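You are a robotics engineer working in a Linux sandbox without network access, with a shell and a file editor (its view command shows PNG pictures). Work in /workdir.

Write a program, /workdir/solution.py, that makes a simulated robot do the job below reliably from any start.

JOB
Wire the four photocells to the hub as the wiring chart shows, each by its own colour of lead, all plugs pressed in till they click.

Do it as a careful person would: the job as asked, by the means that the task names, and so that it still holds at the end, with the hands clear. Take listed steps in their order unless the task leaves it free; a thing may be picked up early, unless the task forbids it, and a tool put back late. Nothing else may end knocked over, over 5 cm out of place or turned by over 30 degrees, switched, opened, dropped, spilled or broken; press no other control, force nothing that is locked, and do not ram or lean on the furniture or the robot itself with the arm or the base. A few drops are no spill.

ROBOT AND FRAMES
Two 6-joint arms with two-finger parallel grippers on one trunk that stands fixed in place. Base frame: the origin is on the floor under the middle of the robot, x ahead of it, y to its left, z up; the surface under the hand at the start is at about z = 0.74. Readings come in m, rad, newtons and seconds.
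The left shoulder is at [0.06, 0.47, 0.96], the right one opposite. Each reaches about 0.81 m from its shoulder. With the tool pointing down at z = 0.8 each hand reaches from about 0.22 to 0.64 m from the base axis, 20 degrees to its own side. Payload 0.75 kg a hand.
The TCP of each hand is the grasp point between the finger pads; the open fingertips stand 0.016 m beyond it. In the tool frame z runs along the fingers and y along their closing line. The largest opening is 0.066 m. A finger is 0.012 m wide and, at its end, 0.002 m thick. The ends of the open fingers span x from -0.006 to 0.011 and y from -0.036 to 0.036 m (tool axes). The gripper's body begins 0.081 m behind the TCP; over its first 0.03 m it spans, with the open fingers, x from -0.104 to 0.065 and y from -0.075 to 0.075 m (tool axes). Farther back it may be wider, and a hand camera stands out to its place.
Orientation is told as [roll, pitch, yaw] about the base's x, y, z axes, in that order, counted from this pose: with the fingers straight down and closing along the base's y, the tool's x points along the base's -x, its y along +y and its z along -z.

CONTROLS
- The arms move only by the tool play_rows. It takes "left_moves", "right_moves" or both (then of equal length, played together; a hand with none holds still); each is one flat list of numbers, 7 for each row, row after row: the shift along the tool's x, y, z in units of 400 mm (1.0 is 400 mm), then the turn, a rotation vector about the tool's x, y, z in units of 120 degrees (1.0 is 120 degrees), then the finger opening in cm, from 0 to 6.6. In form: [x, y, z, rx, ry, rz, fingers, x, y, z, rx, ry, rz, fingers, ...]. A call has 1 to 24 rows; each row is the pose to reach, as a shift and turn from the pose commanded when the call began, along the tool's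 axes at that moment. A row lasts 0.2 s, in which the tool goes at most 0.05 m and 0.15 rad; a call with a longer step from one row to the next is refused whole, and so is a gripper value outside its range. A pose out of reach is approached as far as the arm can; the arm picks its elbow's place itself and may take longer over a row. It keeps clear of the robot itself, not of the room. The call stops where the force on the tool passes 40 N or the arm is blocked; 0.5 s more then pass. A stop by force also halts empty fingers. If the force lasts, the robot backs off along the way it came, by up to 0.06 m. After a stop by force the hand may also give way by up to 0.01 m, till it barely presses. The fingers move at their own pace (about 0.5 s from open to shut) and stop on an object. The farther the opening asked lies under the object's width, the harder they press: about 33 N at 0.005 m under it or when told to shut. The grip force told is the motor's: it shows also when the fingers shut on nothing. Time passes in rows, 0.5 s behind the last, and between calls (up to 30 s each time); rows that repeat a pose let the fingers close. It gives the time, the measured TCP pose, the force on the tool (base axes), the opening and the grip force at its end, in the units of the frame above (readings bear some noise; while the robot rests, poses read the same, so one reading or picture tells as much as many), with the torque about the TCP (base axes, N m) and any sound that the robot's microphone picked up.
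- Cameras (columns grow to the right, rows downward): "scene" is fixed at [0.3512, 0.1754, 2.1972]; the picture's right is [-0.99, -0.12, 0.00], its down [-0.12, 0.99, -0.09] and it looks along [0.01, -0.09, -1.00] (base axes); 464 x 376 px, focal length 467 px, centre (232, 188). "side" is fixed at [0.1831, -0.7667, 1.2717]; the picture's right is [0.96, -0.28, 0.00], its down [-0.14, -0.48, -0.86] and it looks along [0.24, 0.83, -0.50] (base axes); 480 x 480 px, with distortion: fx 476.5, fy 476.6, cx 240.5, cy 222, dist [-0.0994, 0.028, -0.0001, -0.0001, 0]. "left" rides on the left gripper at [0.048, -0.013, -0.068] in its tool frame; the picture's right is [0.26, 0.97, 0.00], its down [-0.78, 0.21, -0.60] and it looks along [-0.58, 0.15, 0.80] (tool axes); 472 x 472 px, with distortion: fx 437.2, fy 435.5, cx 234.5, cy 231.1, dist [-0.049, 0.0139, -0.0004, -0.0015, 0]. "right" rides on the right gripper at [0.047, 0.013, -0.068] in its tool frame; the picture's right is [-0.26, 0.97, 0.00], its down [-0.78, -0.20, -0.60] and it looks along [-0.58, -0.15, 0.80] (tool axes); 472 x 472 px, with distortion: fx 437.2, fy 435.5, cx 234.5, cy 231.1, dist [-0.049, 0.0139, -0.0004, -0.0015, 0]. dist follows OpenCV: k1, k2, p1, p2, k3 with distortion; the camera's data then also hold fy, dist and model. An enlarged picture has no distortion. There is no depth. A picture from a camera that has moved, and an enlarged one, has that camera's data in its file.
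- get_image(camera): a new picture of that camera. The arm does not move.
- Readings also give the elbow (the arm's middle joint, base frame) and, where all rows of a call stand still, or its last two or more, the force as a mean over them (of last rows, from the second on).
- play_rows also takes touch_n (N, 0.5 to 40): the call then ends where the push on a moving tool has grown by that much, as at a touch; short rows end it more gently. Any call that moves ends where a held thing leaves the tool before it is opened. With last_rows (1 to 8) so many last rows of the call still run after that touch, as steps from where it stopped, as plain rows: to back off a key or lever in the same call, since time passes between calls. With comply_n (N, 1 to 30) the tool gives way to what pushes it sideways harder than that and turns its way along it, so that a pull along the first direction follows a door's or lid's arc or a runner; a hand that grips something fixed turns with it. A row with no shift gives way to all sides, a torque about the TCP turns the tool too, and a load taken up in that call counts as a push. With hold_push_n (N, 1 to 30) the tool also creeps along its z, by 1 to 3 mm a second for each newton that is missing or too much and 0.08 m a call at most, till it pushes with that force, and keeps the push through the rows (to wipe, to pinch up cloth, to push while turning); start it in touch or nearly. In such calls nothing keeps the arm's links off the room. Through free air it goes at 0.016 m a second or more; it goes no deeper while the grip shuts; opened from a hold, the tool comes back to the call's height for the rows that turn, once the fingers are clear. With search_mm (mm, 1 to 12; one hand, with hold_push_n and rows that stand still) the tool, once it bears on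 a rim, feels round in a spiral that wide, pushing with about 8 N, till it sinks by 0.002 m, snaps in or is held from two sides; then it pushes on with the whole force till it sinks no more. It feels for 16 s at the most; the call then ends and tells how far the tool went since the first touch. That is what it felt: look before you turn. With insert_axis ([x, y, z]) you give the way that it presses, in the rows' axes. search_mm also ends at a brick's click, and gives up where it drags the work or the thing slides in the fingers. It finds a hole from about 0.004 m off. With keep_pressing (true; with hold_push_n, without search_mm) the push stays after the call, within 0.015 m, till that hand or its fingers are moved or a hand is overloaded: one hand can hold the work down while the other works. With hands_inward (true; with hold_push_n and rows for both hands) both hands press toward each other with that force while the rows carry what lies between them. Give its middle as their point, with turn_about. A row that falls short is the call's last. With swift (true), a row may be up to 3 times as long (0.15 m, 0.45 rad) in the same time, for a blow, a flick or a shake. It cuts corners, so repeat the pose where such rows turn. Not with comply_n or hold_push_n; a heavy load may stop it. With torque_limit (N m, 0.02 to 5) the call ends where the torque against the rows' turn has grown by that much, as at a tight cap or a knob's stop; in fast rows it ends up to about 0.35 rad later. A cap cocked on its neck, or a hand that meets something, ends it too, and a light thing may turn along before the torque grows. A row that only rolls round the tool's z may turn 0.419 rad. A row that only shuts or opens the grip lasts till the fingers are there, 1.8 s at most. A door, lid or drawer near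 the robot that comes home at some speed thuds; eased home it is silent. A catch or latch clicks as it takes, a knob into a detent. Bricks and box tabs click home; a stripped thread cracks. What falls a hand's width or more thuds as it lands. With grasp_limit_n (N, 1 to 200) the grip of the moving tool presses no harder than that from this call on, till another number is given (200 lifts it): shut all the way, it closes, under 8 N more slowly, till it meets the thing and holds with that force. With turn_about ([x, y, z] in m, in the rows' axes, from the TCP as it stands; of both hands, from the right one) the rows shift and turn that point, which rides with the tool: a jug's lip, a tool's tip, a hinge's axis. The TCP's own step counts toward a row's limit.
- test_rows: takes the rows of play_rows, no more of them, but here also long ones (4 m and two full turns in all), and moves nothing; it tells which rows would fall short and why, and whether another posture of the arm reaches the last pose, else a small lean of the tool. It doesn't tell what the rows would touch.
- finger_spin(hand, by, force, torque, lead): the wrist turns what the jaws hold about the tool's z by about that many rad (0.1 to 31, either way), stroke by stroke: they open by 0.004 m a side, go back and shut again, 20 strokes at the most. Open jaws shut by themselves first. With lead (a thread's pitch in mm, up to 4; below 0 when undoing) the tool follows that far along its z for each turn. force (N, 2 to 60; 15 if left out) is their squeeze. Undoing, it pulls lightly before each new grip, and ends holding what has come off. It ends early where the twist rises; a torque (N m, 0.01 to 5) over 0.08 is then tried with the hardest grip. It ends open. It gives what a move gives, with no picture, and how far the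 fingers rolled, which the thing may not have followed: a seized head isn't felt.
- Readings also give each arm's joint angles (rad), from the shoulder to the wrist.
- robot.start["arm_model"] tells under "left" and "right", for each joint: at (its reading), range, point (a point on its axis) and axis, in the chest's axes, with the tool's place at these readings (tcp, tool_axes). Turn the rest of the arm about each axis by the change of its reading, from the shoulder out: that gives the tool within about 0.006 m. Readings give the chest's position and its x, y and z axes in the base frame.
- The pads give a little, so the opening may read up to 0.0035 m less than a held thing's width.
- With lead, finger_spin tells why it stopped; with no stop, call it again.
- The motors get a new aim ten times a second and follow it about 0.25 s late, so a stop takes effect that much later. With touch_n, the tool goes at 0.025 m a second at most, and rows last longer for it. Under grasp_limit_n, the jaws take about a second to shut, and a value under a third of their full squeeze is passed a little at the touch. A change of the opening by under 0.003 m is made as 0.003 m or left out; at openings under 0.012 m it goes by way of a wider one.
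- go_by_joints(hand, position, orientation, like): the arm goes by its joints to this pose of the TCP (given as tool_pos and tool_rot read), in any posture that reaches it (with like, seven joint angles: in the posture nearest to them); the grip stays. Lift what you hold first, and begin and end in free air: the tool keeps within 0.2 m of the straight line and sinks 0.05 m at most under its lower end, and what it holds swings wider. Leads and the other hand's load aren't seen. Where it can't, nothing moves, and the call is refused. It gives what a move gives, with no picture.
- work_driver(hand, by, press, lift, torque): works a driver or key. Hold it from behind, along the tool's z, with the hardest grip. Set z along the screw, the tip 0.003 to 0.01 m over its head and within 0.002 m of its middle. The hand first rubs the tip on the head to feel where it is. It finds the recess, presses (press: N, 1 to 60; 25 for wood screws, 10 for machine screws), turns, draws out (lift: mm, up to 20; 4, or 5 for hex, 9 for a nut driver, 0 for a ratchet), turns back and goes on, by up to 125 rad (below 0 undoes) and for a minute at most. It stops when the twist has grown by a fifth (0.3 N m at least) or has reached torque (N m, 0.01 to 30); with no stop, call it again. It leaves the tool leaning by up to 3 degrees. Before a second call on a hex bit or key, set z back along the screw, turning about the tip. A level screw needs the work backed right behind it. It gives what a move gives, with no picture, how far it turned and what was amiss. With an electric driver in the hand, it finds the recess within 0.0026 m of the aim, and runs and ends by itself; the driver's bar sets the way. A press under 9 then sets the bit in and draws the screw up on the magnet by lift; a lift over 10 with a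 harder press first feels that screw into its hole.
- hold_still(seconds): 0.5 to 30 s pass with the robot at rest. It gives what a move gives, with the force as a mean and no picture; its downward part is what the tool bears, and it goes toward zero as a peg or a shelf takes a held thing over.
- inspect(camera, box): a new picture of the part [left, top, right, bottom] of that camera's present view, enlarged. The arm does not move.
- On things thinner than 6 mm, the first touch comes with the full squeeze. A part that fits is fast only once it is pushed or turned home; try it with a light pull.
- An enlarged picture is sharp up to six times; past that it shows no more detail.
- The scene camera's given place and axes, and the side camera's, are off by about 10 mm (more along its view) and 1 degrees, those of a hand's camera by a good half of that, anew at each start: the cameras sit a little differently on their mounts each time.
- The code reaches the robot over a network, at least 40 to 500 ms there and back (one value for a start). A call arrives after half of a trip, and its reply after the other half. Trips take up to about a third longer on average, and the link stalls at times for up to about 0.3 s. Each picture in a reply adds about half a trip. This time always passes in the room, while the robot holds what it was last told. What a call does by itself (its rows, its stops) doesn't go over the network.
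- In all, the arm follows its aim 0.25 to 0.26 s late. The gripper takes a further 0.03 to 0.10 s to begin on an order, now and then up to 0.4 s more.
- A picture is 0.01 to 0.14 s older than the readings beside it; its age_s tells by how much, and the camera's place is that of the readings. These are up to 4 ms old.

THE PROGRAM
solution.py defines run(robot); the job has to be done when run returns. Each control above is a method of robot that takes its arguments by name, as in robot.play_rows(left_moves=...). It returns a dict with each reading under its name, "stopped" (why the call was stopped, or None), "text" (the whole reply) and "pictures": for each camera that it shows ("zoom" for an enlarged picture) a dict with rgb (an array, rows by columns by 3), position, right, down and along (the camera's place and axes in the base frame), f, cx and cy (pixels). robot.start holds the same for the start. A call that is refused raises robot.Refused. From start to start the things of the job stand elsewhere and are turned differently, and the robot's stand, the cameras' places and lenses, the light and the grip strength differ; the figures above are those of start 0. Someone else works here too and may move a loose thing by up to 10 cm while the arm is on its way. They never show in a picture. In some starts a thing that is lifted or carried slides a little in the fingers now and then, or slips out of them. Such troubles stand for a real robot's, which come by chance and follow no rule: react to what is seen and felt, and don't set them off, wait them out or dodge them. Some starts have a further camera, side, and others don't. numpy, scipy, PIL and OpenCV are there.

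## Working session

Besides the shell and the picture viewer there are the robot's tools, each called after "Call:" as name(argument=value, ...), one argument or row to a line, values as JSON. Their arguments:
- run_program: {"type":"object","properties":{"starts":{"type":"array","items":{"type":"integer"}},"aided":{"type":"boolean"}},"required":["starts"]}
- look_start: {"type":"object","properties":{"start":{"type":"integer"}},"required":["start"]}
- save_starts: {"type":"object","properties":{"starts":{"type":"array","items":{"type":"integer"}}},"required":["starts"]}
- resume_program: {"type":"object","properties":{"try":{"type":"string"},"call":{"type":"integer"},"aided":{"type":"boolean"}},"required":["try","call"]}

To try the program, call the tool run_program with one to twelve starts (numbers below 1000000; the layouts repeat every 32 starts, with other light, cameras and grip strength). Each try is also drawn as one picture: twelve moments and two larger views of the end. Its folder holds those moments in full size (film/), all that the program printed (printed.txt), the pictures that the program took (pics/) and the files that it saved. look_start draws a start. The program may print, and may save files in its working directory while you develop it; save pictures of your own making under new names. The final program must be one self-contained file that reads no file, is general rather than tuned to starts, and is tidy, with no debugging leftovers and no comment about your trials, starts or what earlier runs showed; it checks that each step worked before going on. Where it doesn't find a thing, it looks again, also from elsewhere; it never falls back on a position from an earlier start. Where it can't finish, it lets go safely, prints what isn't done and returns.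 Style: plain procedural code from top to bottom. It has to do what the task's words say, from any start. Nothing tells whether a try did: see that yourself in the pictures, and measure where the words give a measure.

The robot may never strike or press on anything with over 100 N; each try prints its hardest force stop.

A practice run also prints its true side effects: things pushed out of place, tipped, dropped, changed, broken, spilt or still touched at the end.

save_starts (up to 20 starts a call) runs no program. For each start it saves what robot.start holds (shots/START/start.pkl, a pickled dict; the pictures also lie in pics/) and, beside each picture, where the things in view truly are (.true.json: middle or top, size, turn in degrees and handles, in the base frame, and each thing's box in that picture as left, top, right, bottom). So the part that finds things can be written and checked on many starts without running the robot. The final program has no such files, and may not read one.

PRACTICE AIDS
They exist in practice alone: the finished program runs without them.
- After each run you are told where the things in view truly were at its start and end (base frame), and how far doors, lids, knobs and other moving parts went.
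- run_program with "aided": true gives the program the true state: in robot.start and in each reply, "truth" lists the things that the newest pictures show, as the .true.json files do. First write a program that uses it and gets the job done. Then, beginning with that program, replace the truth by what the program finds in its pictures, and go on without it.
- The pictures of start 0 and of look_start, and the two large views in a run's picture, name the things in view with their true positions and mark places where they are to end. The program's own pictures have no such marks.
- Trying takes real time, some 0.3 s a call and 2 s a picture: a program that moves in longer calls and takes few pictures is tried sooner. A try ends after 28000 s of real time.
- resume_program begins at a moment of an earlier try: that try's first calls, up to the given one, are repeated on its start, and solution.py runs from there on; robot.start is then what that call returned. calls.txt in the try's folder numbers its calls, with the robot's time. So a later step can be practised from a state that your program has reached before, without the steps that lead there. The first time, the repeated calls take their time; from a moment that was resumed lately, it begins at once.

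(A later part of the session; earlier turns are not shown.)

Call:
run_program(
  starts=[1056,1057,1058,1059,1060,1061,1063,1064,1067,1068,1069,1070],
)

```text
start 1056: the program ran to its end; ended at 1186 s after 689 calls; force stops 0; side effects: none; picture: runs/075_start1056/film.png
truly, at the start (base frame, m): yellow lead middle [0.463, -0.377, 0.743]; yellow plug middle [0.349, -0.318, 0.746], turned -106.0 degrees; yellow plug middle [0.335, -0.365, 0.746], turned -106.0 degrees; green lead middle [0.386, 0.276, 0.743]; green plug middle [0.289, 0.343, 0.746], turned -130.0 degrees; green plug middle [0.258, 0.306, 0.746], turned -130.0 degrees; blue lead middle [0.521, 0.461, 0.743]; blue plug middle [0.396, 0.489, 0.746], turned -92.0 degrees; blue plug middle [0.394, 0.441, 0.746], turned -92.0 degrees; red lead middle [0.373, -0.105, 0.743]; red plug middle [0.277, -0.038, 0.746], turned -58.0 degrees; red plug middle [0.303, -0.078, 0.746], turned -58.0 degrees; wiring chart middle [0.701, 0.09, 0.873], turned -83.0 degrees
truly, at the end (base frame, m): yellow lead middle [0.398, 0.137, 0.867]; yellow plug middle [0.4, 0.023, 0.801], turned 61.0 degrees; yellow plug middle [0.512, 0.191, 0.838], turned 82.0 degrees; green lead middle [0.474, 0.2, 0.86]; green plug middle [0.512, 0.117, 0.838], turned -88.0 degrees; green plug middle [0.4, 0.175, 0.802], turned 86.0 degrees; blue lead middle [0.448, -0.029, 0.821]; blue plug middle [0.4, -0.015, 0.801], turned -149.0 degrees; blue plug middle [0.512, 0.043, 0.838], turned -59.0 degrees; red lead middle [0.457, 0.084, 0.859]; red plug middle [0.511, -0.031, 0.838], turned 163.0 degrees; red plug middle [0.4, 0.099, 0.801], turned 42.0 degrees; short belt module middle [0.325, -0.72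, 0.747], turned -91.0 degrees; long belt module middle [0.235, -0.735, 0.747], turned -88.0 degrees; long belt module middle [0.415, -0.735, 0.747], turned -91.0 degrees; short belt module middle [0.235, -0.835, 0.747], turned -88.0 degrees
All four photocells are wired; each plug clicked home.

start 1057: the program ran to its end; ended at 1002 s after 570 calls; force stops 0; side effects: none; picture: runs/075_start1057/film.png
truly, at the start (base frame, m): yellow lead middle [0.349, -0.312, 0.744]; yellow plug middle [0.229, -0.296, 0.746], turned -89.0 degrees; yellow plug middle [0.219, -0.343, 0.746], turned -83.0 degrees; green lead middle [0.35, 0.241, 0.743]; green plug middle [0.222, 0.23, 0.746], turned -74.0 degrees; green plug middle [0.235, 0.184, 0.746], turned -74.0 degrees; blue lead middle [0.387, 0.338, 0.743]; blue plug middle [0.26, 0.325, 0.746], turned -74.0 degrees; blue plug middle [0.274, 0.279, 0.746], turned -74.0 degrees; red lead middle [0.388, -0.255, 0.744]; red plug middle [0.269, -0.207, 0.746], turned -101.0 degrees; red plug middle [0.261, -0.255, 0.746], turned -101.0 degrees; wiring chart middle [0.651, 0.111, 0.873], turned -89.0 degrees
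truly, at the end (base frame, m): yellow lead middle [0.364, 0.079, 0.903]; yellow plug middle [0.462, 0.141, 0.837], turned -117.0 degrees; yellow plug middle [0.35, -0.026, 0.801], turned -96.0 degrees; green lead middle [0.422, 0.148, 0.855]; green plug middle [0.35, 0.125, 0.801], turned 45.0 degrees; green plug middle [0.462, 0.067, 0.838], turned -105.0 degrees; blue lead middle [0.407, -0.077, 0.822]; blue plug middle [0.35, -0.065, 0.802], turned -112.0 degrees; blue plug middle [0.462, -0.006, 0.838], turned -69.0 degrees; red lead middle [0.413, 0.04, 0.849]; red plug middle [0.351, 0.049, 0.801], turned 63.0 degrees; red plug middle [0.462, -0.08, 0.837], turned 107.0 degrees; short belt module middle [0.275, -0.77, 0.747], turned -91.0 degrees; long belt module middle [0.365, -0.785, 0.747], turned -91.0 degrees
All four photocells are wired; each plug clicked home.

start 1058: the program ran to its end; ended at 908 s after 539 calls; force stops 0; side effects: none; picture: runs/075_start1058/film.png
truly, at the start (base frame, m): yellow lead middle [0.364, -0.3, 0.743]; yellow plug middle [0.271, -0.211, 0.746], turned -123.0 degrees; yellow plug middle [0.245, -0.251, 0.746], turned -123.0 degrees; green lead middle [0.496, 0.397, 0.743]; green plug middle [0.368, 0.389, 0.746], turned -76.0 degrees; green plug middle [0.38, 0.343, 0.746], turned -76.0 degrees; blue lead middle [0.497, 0.497, 0.743]; blue plug middle [0.37, 0.507, 0.746], turned -83.0 degrees; blue plug middle [0.375, 0.459, 0.746], turned -83.0 degrees; red lead middle [0.476, -0.158, 0.743]; red plug middle [0.387, -0.067, 0.746], turned -125.0 degrees; red plug middle [0.359, -0.106, 0.746], turned -125.0 degrees; wiring chart middle [0.642, 0.092, 0.873], turned -86.0 degrees
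truly, at the end (base frame, m): yellow lead middle [0.352, 0.186, 0.881]; yellow plug middle [0.35, 0.073, 0.801], turned 57.0 degrees; yellow plug middle [0.462, 0.241, 0.838], turned 82.0 degrees; green lead middle [0.42, 0.243, 0.849]; green plug middle [0.35, 0.225, 0.801], turned 14.0 degrees; green plug middle [0.462, 0.167, 0.838], turned -94.0 degrees; blue lead middle [0.4, 0.024, 0.824]; blue plug middle [0.35, 0.035, 0.801], turned -129.0 degrees; blue plug middle [0.462, 0.093, 0.837], turned -63.0 degrees; red lead middle [0.417, 0.134, 0.839]; red plug middle [0.462, 0.02, 0.838], turned -98.0 degrees; red plug middle [0.35, 0.15, 0.801], turned -54.0 degrees; short belt module middle [0.275, -0.67, 0.747], turned -91.0 degrees; long belt module middle [0.185, -0.685, 0.747], turned -88.0 degrees; long belt module middle [0.365, -0.685, 0.747], turned -91.0 degrees; long belt module middle [0.275, -0.785, 0.747], turned -93.0 degrees
All four photocells are wired; each plug clicked home.

start 1059: the program ran to its end; ended at 1002 s after 555 calls; force stops 0; side effects: none; picture: runs/075_start1059/film.png
truly, at the start (base frame, m): yellow lead middle [0.533, -0.315, 0.743]; yellow plug middle [0.407, -0.341, 0.746], turned -67.0 degrees; yellow plug middle [0.426, -0.385, 0.746], turned -67.0 degrees; green lead middle [0.508, 0.339, 0.743]; green plug middle [0.384, 0.307, 0.746], turned -64.0 degrees; green plug middle [0.405, 0.263, 0.746], turned -64.0 degrees; blue lead middle [0.387, 0.342, 0.743]; blue plug middle [0.275, 0.344, 0.746], turned -103.0 degrees; blue plug middle [0.264, 0.297, 0.746], turned -103.0 degrees; red lead middle [0.517, -0.192, 0.743]; red plug middle [0.393, -0.162, 0.746], turned -93.0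 degrees; red plug middle [0.39, -0.21, 0.746], turned -93.0 degrees; wiring chart middle [0.697, 0.067, 0.873], turned -85.0 degrees
truly, at the end (base frame, m): yellow lead middle [0.401, 0.088, 0.87]; yellow plug middle [0.401, -0.027, 0.802], turned 57.0 degrees; yellow plug middle [0.512, 0.141, 0.837], turned 74.0 degrees; green lead middle [0.426, 0.045, 0.829]; green plug middle [0.512, 0.067, 0.837], turned 100.0 degrees; green plug middle [0.4, 0.125, 0.801], turned 106.0 degrees; blue lead middle [0.483, -0.09, 0.843]; blue plug middle [0.512, -0.007, 0.837], turned 101.0 degrees; blue plug middle [0.4, -0.065, 0.801], turned 140.0 degrees; red lead middle [0.46, 0.012, 0.857]; red plug middle [0.4, 0.049, 0.801], turned 121.0 degrees; red plug middle [0.512, -0.081, 0.837], turned -25.0 degrees; short belt module middle [0.325, -0.77, 0.747], turned -91.0 degrees; long belt module middle [0.235, -0.785, 0.747], turned -88.0 degrees; long belt module middle [0.415, -0.785, 0.747], turned -91.0 degrees; short belt module middle [0.235, -0.885, 0.747], turned -88.0 degrees
All four photocells are wired; each plug clicked home.

start 1060: the program ran to its end; ended at 1529 s after 861 calls; force stops 0; side effects: none; picture: runs/075_start1060/film.png
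truly, at the start (base frame, m): yellow lead middle [0.336, -0.387, 0.743]; yellow plug middle [0.213, -0.423, 0.746], turned -63.0 degrees; yellow plug middle [0.235, -0.466, 0.746], turned -63.0 degrees; green lead middle [0.354, 0.246, 0.743]; green plug middle [0.229, 0.271, 0.746], turned -90.0 degrees; green plug middle [0.228, 0.223, 0.746], turned -90.0 degrees; blue lead middle [0.45, 0.432, 0.743]; blue plug middle [0.328, 0.396, 0.746], turned -63.0 degrees; blue plug middle [0.35, 0.354, 0.746], turned -63.0 degrees; red lead middle [0.406, -0.221, 0.743]; red plug middle [0.278, -0.212, 0.746], turned -83.0 degrees; red plug middle [0.284, -0.26, 0.746], turned -83.0 degrees; wiring chart middle [0.575, 0.061, 0.873], turned -90.0 degrees
truly, at the end (base frame, m): yellow lead middle [0.358, -0.008, 0.874]; yellow plug middle [0.3, -0.077, 0.802], turned -55.0 degrees; yellow plug middle [0.412, 0.091, 0.838], turned -75.0 degrees; green lead middle [0.373, 0.082, 0.866]; green plug middle [0.3, 0.075, 0.801], turned -27.0 degrees; green plug middle [0.412, 0.017, 0.837], turned 129.0 degrees; blue lead middle [0.365, -0.137, 0.842]; blue plug middle [0.301, -0.114, 0.802], turned -66.0 degrees; blue plug middle [0.412, -0.057, 0.839], turned -96.0 degrees; red lead middle [0.386, -0.006, 0.845]; red plug middle [0.412, -0.13, 0.838], turned -125.0 degrees; red plug middle [0.301, -0.001, 0.803], turned -172.0 degrees; long belt module middle [0.315, -0.835, 0.747], turned -91.0 degrees
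truly, parts that move: door lever turns from 0 (shut) to 40 (open) degrees: -0 at the start, -0 to -0 on the way, -0 at the end
Trying again with the green lead: the cord was looped round the right hand.
Trying again with the green lead: a cord holds the right hand back.
All four photocells are wired; each plug clicked home.

start 1061: the program ran to its end; ended at 1004 s after 609 calls; force stops 0; side effects: none; picture: runs/075_start1061/film.png
truly, at the start (base frame, m): yellow lead middle [0.474, -0.29, 0.743]; yellow plug middle [0.347, -0.269, 0.746], turned -89.0 degrees; yellow plug middle [0.348, -0.317, 0.746], turned -89.0 degrees; green lead middle [0.34, 0.164, 0.743]; green plug middle [0.241, 0.142, 0.746], turned -101.0 degrees; green plug middle [0.232, 0.095, 0.746], turned -101.0 degrees; blue lead middle [0.338, 0.239, 0.743]; blue plug middle [0.234, 0.27, 0.746], turned -123.0 degrees; blue plug middle [0.208, 0.23, 0.746], turned -123.0 degrees; red lead middle [0.352, -0.127, 0.761]; red plug middle [0.237, -0.161, 0.746], turned -67.0 degrees; red plug middle [0.256, -0.205, 0.746], turned -67.0 degrees; wiring chart middle [0.679, -0.093, 0.873], turned -90.0 degrees
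truly, at the end (base frame, m): yellow lead middle [0.356, 0.032, 0.903]; yellow plug middle [0.351, -0.077, 0.802], turned 48.0 degrees; yellow plug middle [0.462, 0.091, 0.837], turned 59.0 degrees; green lead middle [0.39, 0.067, 0.914]; green plug middle [0.462, 0.017, 0.837], turned -106.0 degrees; green plug middle [0.351, 0.075, 0.802], turned 28.0 degrees; blue lead middle [0.365, -0.065, 0.828]; blue plug middle [0.35, -0.115, 0.802], turned -137.0 degrees; blue plug middle [0.462, -0.057, 0.837], turned 75.0 degrees; red lead middle [0.455, -0.033, 0.88]; red plug middle [0.351, -0.001, 0.801], turned -99.0 degrees; red plug middle [0.462, -0.131, 0.837], turned -67.0 degrees; long belt module middle [0.365, -0.835, 0.747], turned -91.0 degrees
All four photocells are wired; each plug clicked home.

start 1063: the program ran to its end; ended at 1049 s after 569 calls; force stops 0; side effects: none; picture: runs/075_start1063/film.png
truly, at the start (base frame, m): yellow lead middle [0.395, -0.539, 0.743]; yellow plug middle [0.302, -0.451, 0.746], turned -122.0 degrees; yellow plug middle [0.276, -0.492, 0.746], turned -122.0 degrees; green lead middle [0.396, 0.105, 0.745]; green plug middle [0.286, 0.074, 0.746], turned -81.0 degrees; green plug middle [0.294, 0.026, 0.746], turned -81.0 degrees; blue lead middle [0.478, 0.223, 0.743]; blue plug middle [0.368, 0.289, 0.746], turned -110.0 degrees; blue plug middle [0.352, 0.244, 0.746], turned -110.0 degrees; red lead middle [0.436, -0.264, 0.743]; red plug middle [0.307, -0.291, 0.746], turned -53.0 degrees; red plug middle [0.336, -0.329, 0.746], turned -53.0 degrees
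truly, at the end (base frame, m): yellow lead middle [0.419, -0.025, 0.912]; yellow plug middle [0.512, 0.041, 0.838], turned -157.0 degrees; yellow plug middle [0.4, -0.127, 0.801], turned -47.0 degrees; green lead middle [0.432, -0.023, 0.841]; green plug middle [0.512, -0.033, 0.838], turned 66.0 degrees; green plug middle [0.4, 0.025, 0.801], turned 41.0 degrees; blue lead middle [0.461, -0.187, 0.83]; blue plug middle [0.4, -0.166, 0.803], turned -90.0 degrees; blue plug middle [0.512, -0.107, 0.838], turned -82.0 degrees; red lead middle [0.473, -0.099, 0.834]; red plug middle [0.401, -0.051, 0.802], turned 43.0 degrees; red plug middle [0.512, -0.181, 0.837], turned -31.0 degrees; short belt module middle [0.325, -0.87, 0.747], turned -91.0 degrees; long belt module middle [0.235, -0.885, 0.747], turned -88.0 degrees; long belt module middle [0.415, -0.885, 0.747], turned -91.0 degrees
All four photocells are wired; each plug clicked home.

start 1064: the program ran to its end; ended at 987 s after 533 calls; force stops 0; side effects: none; picture: runs/075_start1064/film.png
truly, at the start (base frame, m): yellow lead middle [0.333, -0.386, 0.743]; yellow plug middle [0.217, -0.342, 0.746], turned -102.0 degrees; yellow plug middle [0.203, -0.385, 0.746], turned -99.0 degrees; green lead middle [0.454, 0.213, 0.743]; green plug middle [0.326, 0.217, 0.746], turned -81.0 degrees; green plug middle [0.333, 0.17, 0.746], turned -81.0 degrees; blue lead middle [0.499, 0.364, 0.743]; blue plug middle [0.371, 0.361, 0.746], turned -78.0 degrees; blue plug middle [0.381, 0.314, 0.746], turned -78.0 degrees; red lead middle [0.35, -0.285, 0.743]; red plug middle [0.223, -0.241, 0.746], turned -107.0 degrees; red plug middle [0.231, -0.286, 0.746], turned -100.0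 degrees; wiring chart middle [0.662, -0.061, 0.873], turned -93.0 degrees
truly, at the end (base frame, m): yellow lead middle [0.45, -0.039, 0.877]; yellow plug middle [0.462, 0.091, 0.837], turned -154.0 degrees; yellow plug middle [0.351, -0.077, 0.801], turned -163.0 degrees; green lead middle [0.375, -0.01, 0.836]; green plug middle [0.35, 0.075, 0.801], turned -106.0 degrees; green plug middle [0.462, 0.017, 0.838], turned -69.0 degrees; blue lead middle [0.393, -0.129, 0.825]; blue plug middle [0.462, -0.057, 0.838], turned 57.0 degrees; blue plug middle [0.35, -0.115, 0.802], turned 115.0 degrees; red lead middle [0.459, -0.041, 0.884]; red plug middle [0.462, -0.131, 0.839], turned -77.0 degrees; red plug middle [0.35, -0.001, 0.803], turned 93.0 degrees; long belt module middle [0.365, -0.835, 0.747], turned -91.0 degrees
All four photocells are wired; each plug clicked home.

start 1067: the program ran to its end; ended at 1417 s after 854 calls; force stops 0; side effects: none; picture: runs/075_start1067/film.png
truly, at the start (base frame, m): yellow lead middle [0.401, -0.28, 0.744]; yellow plug middle [0.277, -0.324, 0.746], turned -60.0 degrees; yellow plug middle [0.308, -0.36, 0.746], turned -63.0 degrees; green lead middle [0.449, 0.364, 0.743]; green plug middle [0.324, 0.336, 0.746], turned -67.0 degrees; green plug middle [0.343, 0.292, 0.746], turned -67.0 degrees; blue lead middle [0.451, 0.473, 0.743]; blue plug middle [0.324, 0.478, 0.746], turned -82.0 degrees; blue plug middle [0.33, 0.431, 0.746], turned -82.0 degrees; red lead middle [0.398, -0.221, 0.745]; red plug middle [0.294, -0.163, 0.746], turned -103.0 degrees; red plug middle [0.27, -0.19, 0.746], turned -109.0 degrees
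truly, at the end (base frame, m): yellow lead middle [0.364, 0.083, 0.9]; yellow plug middle [0.462, 0.141, 0.838], turned -151.0 degrees; yellow plug middle [0.35, -0.027, 0.801], turned -73.0 degrees; green lead middle [0.382, 0.038, 0.829]; green plug middle [0.462, 0.067, 0.838], turned 73.0 degrees; green plug middle [0.35, 0.125, 0.801], turned 139.0 degrees; blue lead middle [0.402, -0.079, 0.822]; blue plug middle [0.35, -0.065, 0.801], turned -107.0 degrees; blue plug middle [0.462, -0.007, 0.838], turned -83.0 degrees; red lead middle [0.411, 0.03, 0.884]; red plug middle [0.462, -0.081, 0.837], turned -126.0 degrees; red plug middle [0.349, 0.048, 0.802], turned -165.0 degrees; short belt module middle [0.275, -0.77, 0.747], turned -91.0 degrees; long belt module middle [0.185, -0.785, 0.747], turned -88.0 degrees; long belt module middle [0.365, -0.785, 0.747], turned -91.0 degrees; long belt module middle [0.275, -0.885, 0.747], turned -93.0 degrees
All four photocells are wired; each plug clicked home.

start 1068: the program ran to its end; ended at 851 s after 532 calls; force stops 0; side effects: none; picture: runs/075_start1068/film.png
truly, at the start (base frame, m): yellow lead middle [0.414, -0.464, 0.743]; yellow plug middle [0.301, -0.405, 0.746], turned -107.0 degrees; yellow plug middle [0.287, -0.451, 0.746], turned -107.0 degrees; green lead middle [0.4, 0.259, 0.743]; green plug middle [0.277, 0.222, 0.746], turned -63.0 degrees; green plug middle [0.299, 0.18, 0.746], turned -63.0 degrees; blue lead middle [0.44, 0.422, 0.743]; blue plug middle [0.316, 0.387, 0.746], turned -63.0 degrees; blue plug middle [0.338, 0.344, 0.746], turned -63.0 degrees; red lead middle [0.396, -0.264, 0.743]; red plug middle [0.269, -0.259, 0.746], turned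 -81.0 degrees; red plug middle [0.276, -0.307, 0.746], turned -81.0 degrees; wiring chart middle [0.653, -0.105, 0.873], turned -98.0 degrees
truly, at the end (base frame, m): yellow lead middle [0.448, -0.089, 0.879]; yellow plug middle [0.462, 0.041, 0.838], turned -161.0 degrees; yellow plug middle [0.351, -0.127, 0.801], turned -153.0 degrees; green lead middle [0.362, -0.051, 0.846]; green plug middle [0.462, -0.033, 0.837], turned 76.0 degrees; green plug middle [0.35, 0.025, 0.802], turned 101.0 degrees; blue lead middle [0.395, -0.182, 0.826]; blue plug middle [0.349, -0.165, 0.802], turned -133.0 degrees; blue plug middle [0.462, -0.107, 0.837], turned -84.0 degrees; red lead middle [0.445, -0.078, 0.839]; red plug middle [0.35, -0.051, 0.801], turned -145.0 degrees; red plug middle [0.462, -0.181, 0.837], turned -31.0 degrees; short belt module middle [0.275, -0.87, 0.747], turned -91.0 degrees; long belt module middle [0.365, -0.885, 0.747], turned -91.0 degrees
All four photocells are wired; each plug clicked home.

start 1069: the program ran to its end; ended at 952 s after 542 calls; force stops 0; side effects: none; picture: runs/075_start1069/film.png
truly, at the start (base frame, m): yellow lead middle [0.376, -0.386, 0.743]; yellow plug middle [0.288, -0.293, 0.746], turned -125.0 degrees; yellow plug middle [0.26, -0.333, 0.746], turned -125.0 degrees; green lead middle [0.44, 0.215, 0.743]; green plug middle [0.338, 0.268, 0.746], turned -128.0 degrees; green plug middle [0.309, 0.23, 0.746], turned -128.0 degrees; blue lead middle [0.542, 0.32, 0.743]; blue plug middle [0.435, 0.39, 0.746], turned -112.0 degrees; blue plug middle [0.417, 0.345, 0.746], turned -112.0 degrees; red lead middle [0.398, -0.16, 0.743]; red plug middle [0.267, -0.166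, 0.746], turned -69.0 degrees; red plug middle [0.284, -0.211, 0.746], turned -69.0 degrees
truly, at the end (base frame, m): yellow lead middle [0.5, 0.022, 0.891]; yellow plug middle [0.512, 0.141, 0.838], turned -148.0 degrees; yellow plug middle [0.4, -0.027, 0.801], turned -86.0 degrees; green lead middle [0.456, 0.128, 0.826]; green plug middle [0.401, 0.125, 0.803], turned -158.0 degrees; green plug middle [0.512, 0.067, 0.837], turned 49.0 degrees; blue lead middle [0.442, -0.079, 0.825]; blue plug middle [0.4, -0.065, 0.802], turned -140.0 degrees; blue plug middle [0.512, -0.007, 0.838], turned -77.0 degrees; red lead middle [0.484, 0.009, 0.831]; red plug middle [0.4, 0.049, 0.801], turned 124.0 degrees; red plug middle [0.512, -0.081, 0.837], turned -24.0 degrees; short belt module middle [0.325, -0.77, 0.747], turned -91.0 degrees; long belt module middle [0.235, -0.785, 0.747], turned -88.0 degrees; long belt module middle [0.415, -0.785, 0.747], turned -91.0 degrees; short belt module middle [0.235, -0.885, 0.747], turned -88.0 degrees
All four photocells are wired; each plug clicked home.

start 1070: the program ran to its end; ended at 997 s after 596 calls; force stops 0; side effects: none; picture: runs/075_start1070/film.png
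truly, at the start (base frame, m): yellow lead middle [0.472, -0.282, 0.743]; yellow plug middle [0.357, -0.329, 0.746], turned -61.0 degrees; yellow plug middle [0.376, -0.369, 0.746], turned -56.0 degrees; green lead middle [0.421, 0.387, 0.745]; green plug middle [0.301, 0.348, 0.746], turned -64.0 degrees; green plug middle [0.321, 0.305, 0.746], turned -62.0 degrees; blue lead middle [0.435, 0.463, 0.744]; blue plug middle [0.303, 0.458, 0.746], turned -79.0 degrees; blue plug middle [0.323, 0.412, 0.746], turned -80.0 degrees; red lead middle [0.423, -0.175, 0.743]; red plug middle [0.325, -0.089, 0.746], turned -121.0 degrees; red plug middle [0.305, -0.133, 0.746], turned -120.0 degrees; wiring chart middle [0.731, 0.12, 0.873], turned -90.0 degrees
truly, at the end (base frame, m): yellow lead middle [0.396, 0.136, 0.877]; yellow plug middle [0.4, 0.023, 0.802], turned 74.0 degrees; yellow plug middle [0.512, 0.191, 0.837], turned 60.0 degrees; green lead middle [0.468, 0.199, 0.852]; green plug middle [0.4, 0.175, 0.801], turned 102.0 degrees; green plug middle [0.512, 0.117, 0.837], turned -107.0 degrees; blue lead middle [0.449, -0.026, 0.822]; blue plug middle [0.4, -0.015, 0.802], turned -135.0 degrees; blue plug middle [0.512, 0.044, 0.838], turned -60.0 degrees; red lead middle [0.449, 0.066, 0.823]; red plug middle [0.512, -0.031, 0.837], turned -124.0 degrees; red plug middle [0.401, 0.099, 0.801], turned -21.0 degrees; short belt module middle [0.325, -0.72, 0.747], turned -91.0 degrees; long belt module middle [0.235, -0.735, 0.747], turned -88.0 degrees; long belt module middle [0.415, -0.735, 0.747], turned -91.0 degrees; short belt module middle [0.235, -0.835, 0.747], turned -88.0 degrees
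All four photocells are wired; each plug clicked home.
```

```bash
cd /workdir; md5sum solution.py; ls runs/075_start1060/film; python -c "
from PIL import Image
im=Image.open('runs/075_start1060/film.png'); print(im.size)"
```

```text
d2c5fe76e1164611d689daa13bb37b74  solution.py
00_0s.png
01_36s.png
02_114s.png
03_163s.png
04_229s.png
05_368s.png
06_515s.png
07_800s.png
08_938s.png
09_1097s.png
10_1352s.png
11_1529s.png
(1280, 1000)
```

View /workdir/runs/075_start1060/film.png

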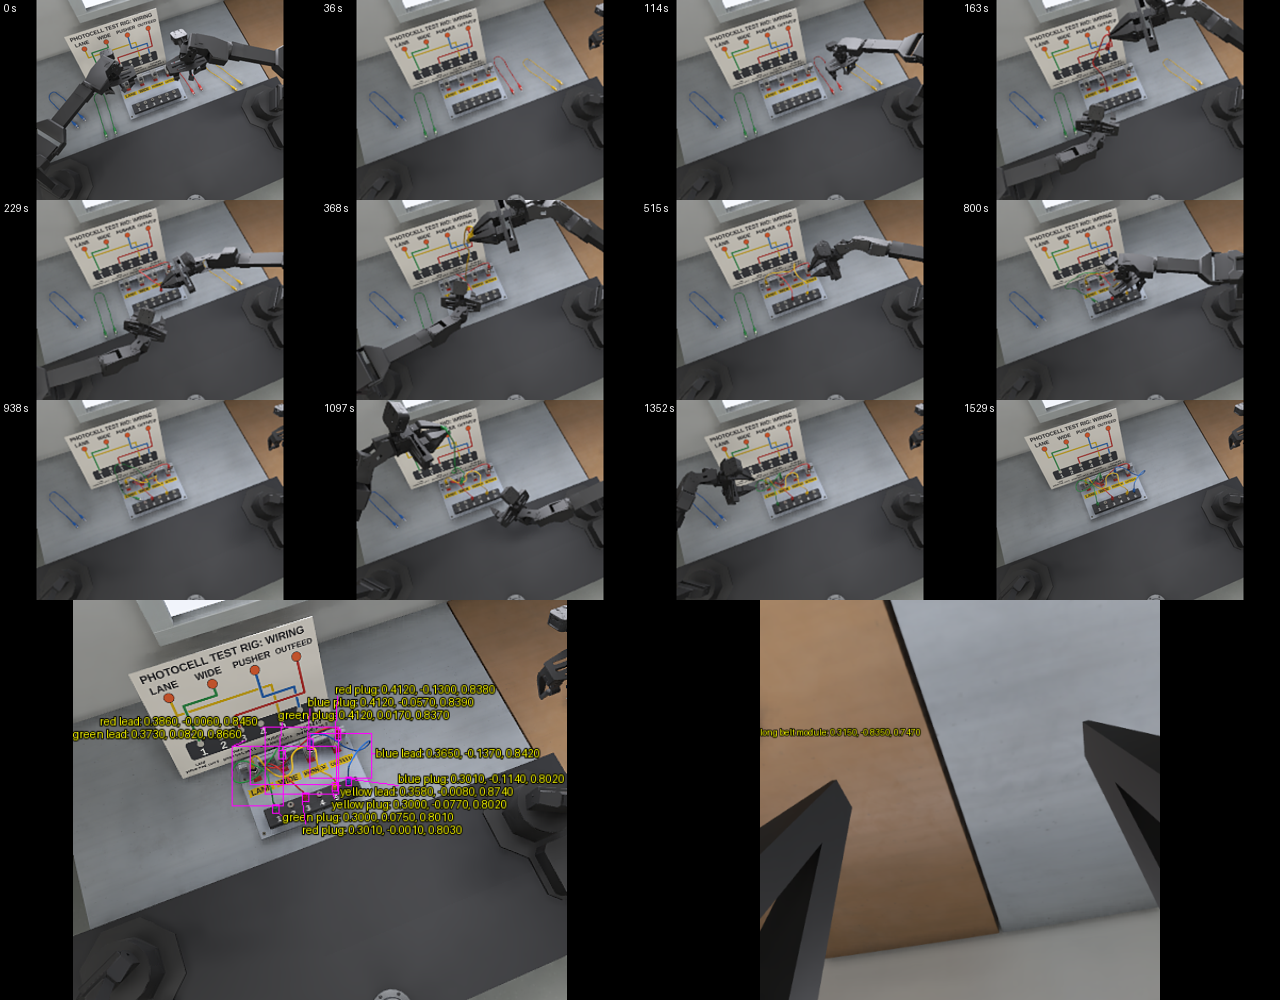

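Call:
run_program(
  starts=[1074,1075,1076,1077,1078,1079,1081,1083,1084,1080,1072,1071],
)

```text
start 1074: the program ran to its end; ended at 1170 s after 623 calls; force stops 0; side effects: none; picture: runs/076_start1074/film.png
truly, at the start (base frame, m): yellow lead middle [0.374, -0.47, 0.743]; yellow plug middle [0.276, -0.387, 0.746], turned -119.0 degrees; yellow plug middle [0.252, -0.429, 0.746], turned -119.0 degrees; green lead middle [0.462, 0.179, 0.743]; green plug middle [0.358, 0.248, 0.746], turned -120.0 degrees; green plug middle [0.334, 0.207, 0.746], turned -120.0 degrees; blue lead middle [0.386, 0.287, 0.743]; blue plug middle [0.262, 0.318, 0.746], turned -93.0 degrees; blue plug middle [0.259, 0.27, 0.746], turned -93.0 degrees; red lead middle [0.389, -0.295, 0.743]; red plug middle [0.263, -0.273, 0.746], turned -89.0 degrees; red plug middle [0.264, -0.321, 0.746], turned -89.0 degrees
truly, at the end (base frame, m): yellow lead middle [0.451, -0.028, 0.886]; yellow plug middle [0.462, 0.091, 0.837], turned -175.0 degrees; yellow plug middle [0.351, -0.076, 0.803], turned -75.0 degrees; green lead middle [0.371, -0.016, 0.836]; green plug middle [0.461, 0.016, 0.837], turned 87.0 degrees; green plug middle [0.35, 0.075, 0.801], turned 111.0 degrees; blue lead middle [0.4, -0.137, 0.829]; blue plug middle [0.462, -0.057, 0.837], turned 60.0 degrees; blue plug middle [0.35, -0.115, 0.802], turned 118.0 degrees; red lead middle [0.458, -0.025, 0.856]; red plug middle [0.462, -0.131, 0.838], turned -17.0 degrees; red plug middle [0.35, -0.001, 0.801], turned 141.0 degrees; long belt module middle [0.365, -0.835, 0.747], turned -91.0 degrees
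All four photocells are wired; each plug clicked home.

start 1075: the program ran to its end; ended at 1690 s after 846 calls; force stops 0; side effects: none; picture: runs/076_start1075/film.png
truly, at the start (base frame, m): yellow lead middle [0.317, -0.3, 0.744]; yellow plug middle [0.19, -0.304, 0.746], turned -83.0 degrees; yellow plug middle [0.199, -0.346, 0.746], turned -78.0 degrees; green lead middle [0.306, 0.278, 0.743]; green plug middle [0.214, 0.247, 0.746], turned -95.0 degrees; green plug middle [0.21, 0.199, 0.746], turned -95.0 degrees; blue lead middle [0.35, 0.531, 0.743]; blue plug middle [0.222, 0.526, 0.746], turned -77.0 degrees; blue plug middle [0.232, 0.48, 0.746], turned -77.0 degrees; red lead middle [0.392, -0.254, 0.744]; red plug middle [0.298, -0.166, 0.746], turned -122.0 degrees; red plug middle [0.275, -0.208, 0.746], turned -121.0 degrees; wiring chart middle [0.597, 0.048, 0.873], turned -87.0 degrees
truly, at the end (base frame, m): yellow lead middle [0.337, 0.099, 0.821]; yellow plug middle [0.3, 0.023, 0.803], turned 38.0 degrees; yellow plug middle [0.412, 0.191, 0.839], turned 142.0 degrees; green lead middle [0.371, 0.131, 0.858]; green plug middle [0.412, 0.117, 0.838], turned 65.0 degrees; green plug middle [0.3, 0.174, 0.802], turned -32.0 degrees; blue lead middle [0.359, -0.025, 0.827]; blue plug middle [0.412, 0.043, 0.838], turned 64.0 degrees; blue plug middle [0.3, -0.014, 0.802], turned -164.0 degrees; red lead middle [0.38, 0.077, 0.844]; red plug middle [0.3, 0.099, 0.802], turned -24.0 degrees; red plug middle [0.412, -0.031, 0.837], turned 142.0 degrees; short belt module middle [0.225, -0.72, 0.747], turned -91.0 degrees; long belt module middle [0.315, -0.735, 0.747], turned -91.0 degrees; long belt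 module middle [0.225, -0.835, 0.747], turned -93.0 degrees; short belt module middle [0.315, -0.835, 0.747], turned -93.0 degrees
Trying again with the green lead: the cord has caught on a gripper.
Trying again with the green lead: no green plug hangs in view.
All four photocells are wired; each plug clicked home.

start 1076: the program ran to its end; ended at 1529 s after 919 calls; force stops 0; side effects: none; picture: runs/076_start1076/film.png
truly, at the start (base frame, m): yellow lead middle [0.375, -0.327, 0.743]; yellow plug middle [0.249, -0.353, 0.746], turned -67.0 degrees; yellow plug middle [0.268, -0.397, 0.746], turned -67.0 degrees; green lead middle [0.454, 0.302, 0.743]; green plug middle [0.333, 0.346, 0.746], turned -99.0 degrees; green plug middle [0.326, 0.298, 0.746], turned -99.0 degrees; blue lead middle [0.455, 0.517, 0.743]; blue plug middle [0.329, 0.496, 0.746], turned -70.0 degrees; blue plug middle [0.345, 0.451, 0.746], turned -70.0 degrees; red lead middle [0.332, -0.153, 0.743]; red plug middle [0.203, -0.136, 0.746], turned -80.0 degrees; red plug middle [0.211, -0.183, 0.746], turned -80.0 degrees; wiring chart middle [0.645, 0.061, 0.873], turned -89.0 degrees
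truly, at the end (base frame, m): yellow lead middle [0.354, 0.083, 0.895]; yellow plug middle [0.351, -0.027, 0.801], turned 54.0 degrees; yellow plug middle [0.462, 0.141, 0.838], turned 75.0 degrees; green lead middle [0.372, 0.034, 0.833]; green plug middle [0.462, 0.067, 0.837], turned 92.0 degrees; green plug middle [0.35, 0.125, 0.801], turned 137.0 degrees; blue lead middle [0.401, -0.084, 0.824]; blue plug middle [0.462, -0.007, 0.837], turned 62.0 degrees; blue plug middle [0.35, -0.065, 0.802], turned 131.0 degrees; red lead middle [0.431, 0.036, 0.854]; red plug middle [0.35, 0.049, 0.802], turned 60.0 degrees; red plug middle [0.462, -0.081, 0.837], turned 68.0 degrees; long belt module middle [0.365, -0.785, 0.747], turned -91.0 degrees
All four photocells are wired; each plug clicked home.

start 1077: the program ran to its end; ended at 975 s after 606 calls; force stops 0; side effects: none; picture: runs/076_start1077/film.png
truly, at the start (base frame, m): yellow lead middle [0.5, -0.327, 0.743]; yellow plug middle [0.375, -0.356, 0.746], turned -66.0 degrees; yellow plug middle [0.395, -0.4, 0.746], turned -66.0 degrees; green lead middle [0.54, 0.263, 0.743]; green plug middle [0.413, 0.247, 0.746], turned -72.0 degrees; green plug middle [0.428, 0.201, 0.746], turned -72.0 degrees; blue lead middle [0.472, 0.363, 0.743]; blue plug middle [0.344, 0.367, 0.746], turned -81.0 degrees; blue plug middle [0.352, 0.32, 0.746], turned -81.0 degrees; red lead middle [0.424, -0.296, 0.743]; red plug middle [0.309, -0.292, 0.746], turned -100.0 degrees; red plug middle [0.3, -0.339, 0.746], turned -100.0 degrees; wiring chart middle [0.7, -0.001, 0.873], turned -88.0 degrees
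truly, at the end (base frame, m): yellow lead middle [0.413, 0.028, 0.905]; yellow plug middle [0.512, 0.091, 0.838], turned -157.0 degrees; yellow plug middle [0.4, -0.077, 0.801], turned -36.0 degrees; green lead middle [0.417, -0.001, 0.838]; green plug middle [0.512, 0.017, 0.838], turned 78.0 degrees; green plug middle [0.4, 0.075, 0.801], turned 77.0 degrees; blue lead middle [0.43, -0.117, 0.821]; blue plug middle [0.512, -0.057, 0.838], turned 54.0 degrees; blue plug middle [0.401, -0.115, 0.801], turned 55.0 degrees; red lead middle [0.438, -0.041, 0.836]; red plug middle [0.512, -0.131, 0.837], turned -34.0 degrees; red plug middle [0.401, -0.001, 0.803], turned -99.0 degrees; short belt module middle [0.325, -0.82, 0.747], turned -91.0 degrees; long belt module middle [0.235, -0.835, 0.747], turned -88.0 degrees; long belt module middle [0.415, -0.835, 0.747], turned -91.0 degrees; short belt module middle [0.235, -0.935, 0.747], turned -88.0 degrees
All four photocells are wired; each plug clicked home.

start 1078: the program ran to its end; ended at 1029 s after 544 calls; force stops 0; side effects: none; picture: runs/076_start1078/film.png
truly, at the start (base frame, m): yellow lead middle [0.325, -0.369, 0.743]; yellow plug middle [0.2, -0.397, 0.746], turned -67.0 degrees; yellow plug middle [0.219, -0.441, 0.746], turned -67.0 degrees; green lead middle [0.38, 0.275, 0.743]; green plug middle [0.252, 0.27, 0.746], turned -77.0 degrees; green plug middle [0.263, 0.223, 0.746], turned -77.0 degrees; blue lead middle [0.42, 0.452, 0.743]; blue plug middle [0.295, 0.425, 0.746], turned -67.0 degrees; blue plug middle [0.314, 0.381, 0.746], turned -67.0 degrees; red lead middle [0.479, -0.295, 0.743]; red plug middle [0.366, -0.235, 0.746], turned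 -107.0 degrees; red plug middle [0.352, -0.281, 0.746], turned -107.0 degrees; wiring chart middle [0.634, -0.07, 0.873], turned -94.0 degrees
truly, at the end (base frame, m): yellow lead middle [0.452, -0.027, 0.891]; yellow plug middle [0.462, 0.091, 0.837], turned -163.0 degrees; yellow plug middle [0.351, -0.077, 0.802], turned -77.0 degrees; green lead middle [0.374, -0.009, 0.836]; green plug middle [0.35, 0.075, 0.801], turned -108.0 degrees; green plug middle [0.462, 0.017, 0.837], turned -77.0 degrees; blue lead middle [0.399, -0.136, 0.831]; blue plug middle [0.462, -0.057, 0.838], turned 68.0 degrees; blue plug middle [0.35, -0.115, 0.802], turned 124.0 degrees; red lead middle [0.455, -0.031, 0.862]; red plug middle [0.462, -0.131, 0.838], turned -22.0 degrees; red plug middle [0.35, -0.001, 0.801], turned 101.0 degrees; short belt module middle [0.275, -0.82, 0.747], turned -91.0 degrees; long belt module middle [0.365, -0.835, 0.747], turned -91.0 degrees; long belt module middle [0.185, -0.835, 0.747], turned -88.0 degrees; long belt module middle [0.275, -0.935, 0.747], turned -93.0 degrees
All four photocells are wired; each plug clicked home.

start 1079: the program ran to its end; ended at 910 s after 560 calls; force stops 0; side effects: none; picture: runs/076_start1079/film.png
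truly, at the start (base frame, m): yellow lead middle [0.481, -0.371, 0.743]; yellow plug middle [0.353, -0.38, 0.746], turned -75.0 degrees; yellow plug middle [0.365, -0.426, 0.746], turned -75.0 degrees; green lead middle [0.423, 0.122, 0.743]; green plug middle [0.304, 0.167, 0.746], turned -103.0 degrees; green plug middle [0.293, 0.12, 0.746], turned -103.0 degrees; blue lead middle [0.417, 0.283, 0.743]; blue plug middle [0.29, 0.302, 0.746], turned -87.0 degrees; blue plug middle [0.292, 0.254, 0.746], turned -87.0 degrees; red lead middle [0.349, -0.273, 0.743]; red plug middle [0.242, -0.203, 0.746], turned -112.0 degrees; red plug middle [0.224, -0.248, 0.746], turned -112.0 degrees; wiring chart middle [0.635, -0.117, 0.873], turned -90.0 degrees
truly, at the end (base frame, m): yellow lead middle [0.348, -0.014, 0.875]; yellow plug middle [0.351, -0.127, 0.802], turned 46.0 degrees; yellow plug middle [0.462, 0.041, 0.837], turned 56.0 degrees; green lead middle [0.38, -0.058, 0.833]; green plug middle [0.35, 0.025, 0.802], turned -120.0 degrees; green plug middle [0.462, -0.033, 0.837], turned -69.0 degrees; blue lead middle [0.395, -0.181, 0.827]; blue plug middle [0.35, -0.165, 0.801], turned -132.0 degrees; blue plug middle [0.462, -0.107, 0.838], turned -89.0 degrees; red lead middle [0.422, -0.105, 0.841]; red plug middle [0.351, -0.051, 0.802], turned 14.0 degrees; red plug middle [0.462, -0.181, 0.837], turned -27.0 degrees; short belt module middle [0.275, -0.87, 0.747], turned -91.0 degrees; long belt module middle [0.185, -0.885, 0.747], turned -88.0 degrees; long belt module middle [0.365, -0.885, 0.747], turned -91.0 degrees
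All four photocells are wired; each plug clicked home.

start 1081: the program ran to its end; ended at 1079 s after 616 calls; force stops 0; side effects: none; picture: runs/076_start1081/film.png
truly, at the start (base frame, m): yellow lead middle [0.371, -0.474, 0.743]; yellow plug middle [0.271, -0.394, 0.746], turned -118.0 degrees; yellow plug middle [0.249, -0.436, 0.746], turned -118.0 degrees; green lead middle [0.515, 0.157, 0.743]; green plug middle [0.402, 0.19, 0.746], turned -112.0 degrees; green plug middle [0.384, 0.145, 0.746], turned -112.0 degrees; blue lead middle [0.366, 0.396, 0.743]; blue plug middle [0.249, 0.345, 0.746], turned -56.0 degrees; blue plug middle [0.276, 0.305, 0.746], turned -56.0 degrees; red lead middle [0.52, -0.253, 0.743]; red plug middle [0.39, -0.267, 0.746], turned -55.0 degrees; red plug middle [0.417, -0.306, 0.746], turned -55.0 degrees; wiring chart middle [0.713, -0.051, 0.873], turned -86.0 degrees
truly, at the end (base frame, m): yellow lead middle [0.498, -0.075, 0.888]; yellow plug middle [0.512, 0.041, 0.838], turned -159.0 degrees; yellow plug middle [0.4, -0.127, 0.801], turned -67.0 degrees; green lead middle [0.462, 0.029, 0.825]; green plug middle [0.4, 0.025, 0.801], turned -176.0 degrees; green plug middle [0.512, -0.033, 0.837], turned 24.0 degrees; blue lead middle [0.439, -0.176, 0.822]; blue plug middle [0.512, -0.107, 0.838], turned 54.0 degrees; blue plug middle [0.4, -0.166, 0.802], turned 126.0 degrees; red lead middle [0.497, -0.101, 0.853]; red plug middle [0.401, -0.051, 0.801], turned -132.0 degrees; red plug middle [0.512, -0.181, 0.837], turned -50.0 degrees; short belt module middle [0.325, -0.87, 0.747], turned -91.0 degrees; long belt module middle [0.235, -0.885, 0.747], turned -88.0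 degrees; long belt module middle [0.415, -0.885, 0.747], turned -91.0 degrees
Trying again with the blue lead: no blue plug hangs in view.
All four photocells are wired; each plug clicked home.

start 1083: the program ran to its end; ended at 1045 s after 578 calls; force stops 0; side effects: none; picture: runs/076_start1083/film.png
truly, at the start (base frame, m): yellow lead middle [0.359, -0.451, 0.743]; yellow plug middle [0.248, -0.387, 0.746], turned -109.0 degrees; yellow plug middle [0.233, -0.432, 0.746], turned -109.0 degrees; green lead middle [0.331, 0.163, 0.743]; blue lead middle [0.362, 0.31, 0.743]; blue plug middle [0.236, 0.333, 0.746], turned -90.0 degrees; blue plug middle [0.236, 0.285, 0.746], turned -90.0 degrees; red lead middle [0.319, -0.239, 0.743]; red plug middle [0.223, -0.235, 0.746], turned -64.0 degrees; wiring chart middle [0.627, -0.138, 0.873], turned -93.0 degrees
truly, at the end (base frame, m): yellow lead middle [0.349, -0.007, 0.873]; yellow plug middle [0.35, -0.127, 0.802], turned 42.0 degrees; yellow plug middle [0.462, 0.041, 0.837], turned 59.0 degrees; green lead middle [0.364, -0.052, 0.844]; green plug middle [0.462, -0.033, 0.837], turned 73.0 degrees; green plug middle [0.35, 0.025, 0.802], turned 110.0 degrees; blue lead middle [0.41, -0.177, 0.826]; blue plug middle [0.462, -0.107, 0.839], turned 58.0 degrees; blue plug middle [0.35, -0.165, 0.802], turned -177.0 degrees; red lead middle [0.413, -0.06, 0.886]; red plug middle [0.462, -0.181, 0.837], turned 125.0 degrees; red plug middle [0.35, -0.051, 0.802], turned 88.0 degrees
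All four photocells are wired; each plug clicked home.

start 1084: the program ran to its end; ended at 1792 s after 902 calls; force stops 0; side effects: none; picture: runs/076_start1084/film.png
truly, at the start (base frame, m): yellow lead middle [0.443, -0.427, 0.743]; yellow plug middle [0.315, -0.429, 0.746], turned -78.0 degrees; yellow plug middle [0.325, -0.476, 0.746], turned -78.0 degrees; green lead middle [0.387, 0.244, 0.743]; green plug middle [0.262, 0.274, 0.746], turned -93.0 degrees; green plug middle [0.26, 0.226, 0.746], turned -93.0 degrees; blue lead middle [0.349, 0.346, 0.743]; blue plug middle [0.24, 0.413, 0.746], turned -111.0 degrees; blue plug middle [0.223, 0.368, 0.746], turned -111.0 degrees; red lead middle [0.335, -0.195, 0.743]; red plug middle [0.204, -0.194, 0.746], turned -54.0 degrees; red plug middle [0.232, -0.233, 0.746], turned -54.0 degrees; wiring chart middle [0.642, 0.074, 0.873], turned -87.0 degrees
truly, at the end (base frame, m): yellow lead middle [0.448, -0.041, 0.86]; yellow plug middle [0.462, 0.091, 0.837], turned -158.0 degrees; yellow plug middle [0.351, -0.077, 0.802], turned -167.0 degrees; green lead middle [0.368, -0.014, 0.83]; green plug middle [0.462, 0.017, 0.837], turned 89.0 degrees; green plug middle [0.35, 0.075, 0.801], turned 123.0 degrees; blue lead middle [0.402, -0.123, 0.824]; blue plug middle [0.462, -0.057, 0.837], turned 58.0 degrees; blue plug middle [0.35, -0.115, 0.801], turned 169.0 degrees; red lead middle [0.38, -0.041, 0.846]; red plug middle [0.462, -0.131, 0.838], turned -164.0 degrees; red plug middle [0.35, -0.001, 0.802], turned -165.0 degrees; long belt module middle [0.365, -0.835, 0.747], turned -91.0 degrees
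Trying again with the red lead: the cord was looped round the right hand.
All four photocells are wired; each plug clicked home.

start 1080: the program ran to its end; ended at 1054 s after 559 calls; force stops 0; side effects: none; picture: runs/076_start1080/film.png
truly, at the start (base frame, m): yellow lead middle [0.598, -0.238, 0.743]; yellow plug middle [0.47, -0.241, 0.746], turned -78.0 degrees; yellow plug middle [0.48, -0.288, 0.746], turned -78.0 degrees; green lead middle [0.51, 0.34, 0.743]; green plug middle [0.383, 0.327, 0.746], turned -74.0 degrees; green plug middle [0.396, 0.281, 0.746], turned -74.0 degrees; blue lead middle [0.546, 0.514, 0.743]; blue plug middle [0.428, 0.464, 0.746], turned -56.0 degrees; blue plug middle [0.455, 0.424, 0.746], turned -56.0 degrees; red lead middle [0.453, -0.188, 0.743]; red plug middle [0.354, -0.123, 0.746], turned -127.0 degrees; red plug middle [0.324, -0.161, 0.746], turned -127.0 degrees
truly, at the end (base frame, m): yellow lead middle [0.45, 0.121, 0.846]; yellow plug middle [0.451, 0.023, 0.802], turned 116.0 degrees; yellow plug middle [0.562, 0.191, 0.837], turned 72.0 degrees; green lead middle [0.516, 0.198, 0.85]; green plug middle [0.45, 0.175, 0.801], turned 98.0 degrees; green plug middle [0.562, 0.117, 0.838], turned -97.0 degrees; blue lead middle [0.543, -0.008, 0.84]; blue plug middle [0.562, 0.043, 0.839], turned -112.0 degrees; blue plug middle [0.45, -0.015, 0.801], turned 73.0 degrees; red lead middle [0.514, 0.051, 0.82]; red plug middle [0.451, 0.099, 0.801], turned 103.0 degrees; red plug middle [0.562, -0.031, 0.838], turned -13.0 degrees; long belt module middle [0.285, -0.735, 0.747], turned -88.0 degrees; short belt module middle [0.375, -0.72, 0.747], turned -91.0 degrees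; long belt module middle [0.465, -0.735, 0.747], turned -91.0 degrees; short belt module middle [0.285, -0.835, 0.747], turned -88.0 degrees
All four photocells are wired; each plug clicked home.

start 1072: the program ran to its end; ended at 1149 s after 565 calls; force stops 0; side effects: none; picture: runs/076_start1072/film.png
truly, at the start (base frame, m): yellow lead middle [0.424, -0.257, 0.743]; yellow plug middle [0.296, -0.244, 0.746], turned -82.0 degrees; yellow plug middle [0.303, -0.291, 0.746], turned -82.0 degrees; green lead middle [0.59, 0.295, 0.743]; green plug middle [0.473, 0.346, 0.746], turned -103.0 degrees; green plug middle [0.462, 0.3, 0.746], turned -103.0 degrees; blue lead middle [0.59, 0.433, 0.743]; blue plug middle [0.469, 0.474, 0.746], turned -98.0 degrees; blue plug middle [0.463, 0.427, 0.746], turned -98.0 degrees; red lead middle [0.585, -0.179, 0.743]; red plug middle [0.465, -0.167, 0.746], turned -94.0 degrees; red plug middle [0.461, -0.214, 0.746], turned -94.0 degrees
truly, at the end (base frame, m): yellow lead middle [0.452, 0.118, 0.84]; yellow plug middle [0.45, 0.023, 0.801], turned 138.0 degrees; yellow plug middle [0.561, 0.191, 0.838], turned 64.0 degrees; green lead middle [0.52, 0.2, 0.843]; green plug middle [0.562, 0.117, 0.837], turned -99.0 degrees; green plug middle [0.451, 0.175, 0.801], turned 36.0 degrees; blue lead middle [0.471, 0.059, 0.832]; blue plug middle [0.45, -0.015, 0.801], turned 119.0 degrees; blue plug middle [0.561, 0.043, 0.838], turned -96.0 degrees; red lead middle [0.47, 0.002, 0.837]; red plug middle [0.562, -0.031, 0.837], turned 64.0 degrees; red plug middle [0.45, 0.099, 0.801], turned 108.0 degrees; long belt module middle [0.285, -0.735, 0.747], turned -88.0 degrees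; short belt module middle [0.375, -0.72, 0.747], turned -91.0 degrees; long belt module middle [0.465, -0.735, 0.747], turned -91.0 degrees; short belt module middle [0.285, -0.835, 0.747], turned -88.0 degrees
All four photocells are wired; each plug clicked home.

start 1071: the program ran to its end; ended at 1289 s after 616 calls; force stops 0; side effects: none; picture: runs/076_start1071/film.png
truly, at the start (base frame, m): yellow lead middle [0.441, -0.35, 0.743]; yellow plug middle [0.352, -0.258, 0.746], turned -125.0 degrees; yellow plug middle [0.325, -0.297, 0.746], turned -125.0 degrees; green lead middle [0.369, 0.368, 0.743]; green plug middle [0.241, 0.37, 0.746], turned -80.0 degrees; green plug middle [0.249, 0.323, 0.746], turned -80.0 degrees; blue lead middle [0.471, 0.435, 0.743]; blue plug middle [0.347, 0.469, 0.746], turned -94.0 degrees; blue plug middle [0.343, 0.421, 0.746], turned -94.0 degrees; red lead middle [0.429, -0.059, 0.743]; red plug middle [0.299, -0.07, 0.746], turned -64.0 degrees; red plug middle [0.32, -0.113, 0.746], turned -64.0 degrees; wiring chart middle [0.641, 0.047, 0.873], turned -90.0 degrees
truly, at the end (base frame, m): yellow lead middle [0.364, 0.13, 0.86]; yellow plug middle [0.351, 0.073, 0.802], turned -141.0 degrees; yellow plug middle [0.461, 0.24, 0.838], turned 87.0 degrees; green lead middle [0.418, 0.243, 0.852]; green plug middle [0.35, 0.225, 0.802], turned 14.0 degrees; green plug middle [0.462, 0.167, 0.839], turned -97.0 degrees; blue lead middle [0.398, 0.019, 0.827]; blue plug middle [0.35, 0.035, 0.801], turned -128.0 degrees; blue plug middle [0.462, 0.093, 0.838], turned -69.0 degrees; red lead middle [0.437, 0.126, 0.875]; red plug middle [0.462, 0.019, 0.837], turned -105.0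 degrees; red plug middle [0.351, 0.149, 0.802], turned -116.0 degrees; short belt module middle [0.275, -0.67, 0.747], turned -91.0 degrees; long belt module middle [0.185, -0.685, 0.747], turned -88.0 degrees; long belt module middle [0.365, -0.685, 0.747], turned -91.0 degrees; long belt module middle [0.275, -0.785, 0.747], turned -93.0 degrees
Trying again with the yellow lead: the left hand misses the hanging yellow lead.
All four photocells are wired; each plug clicked home.
```

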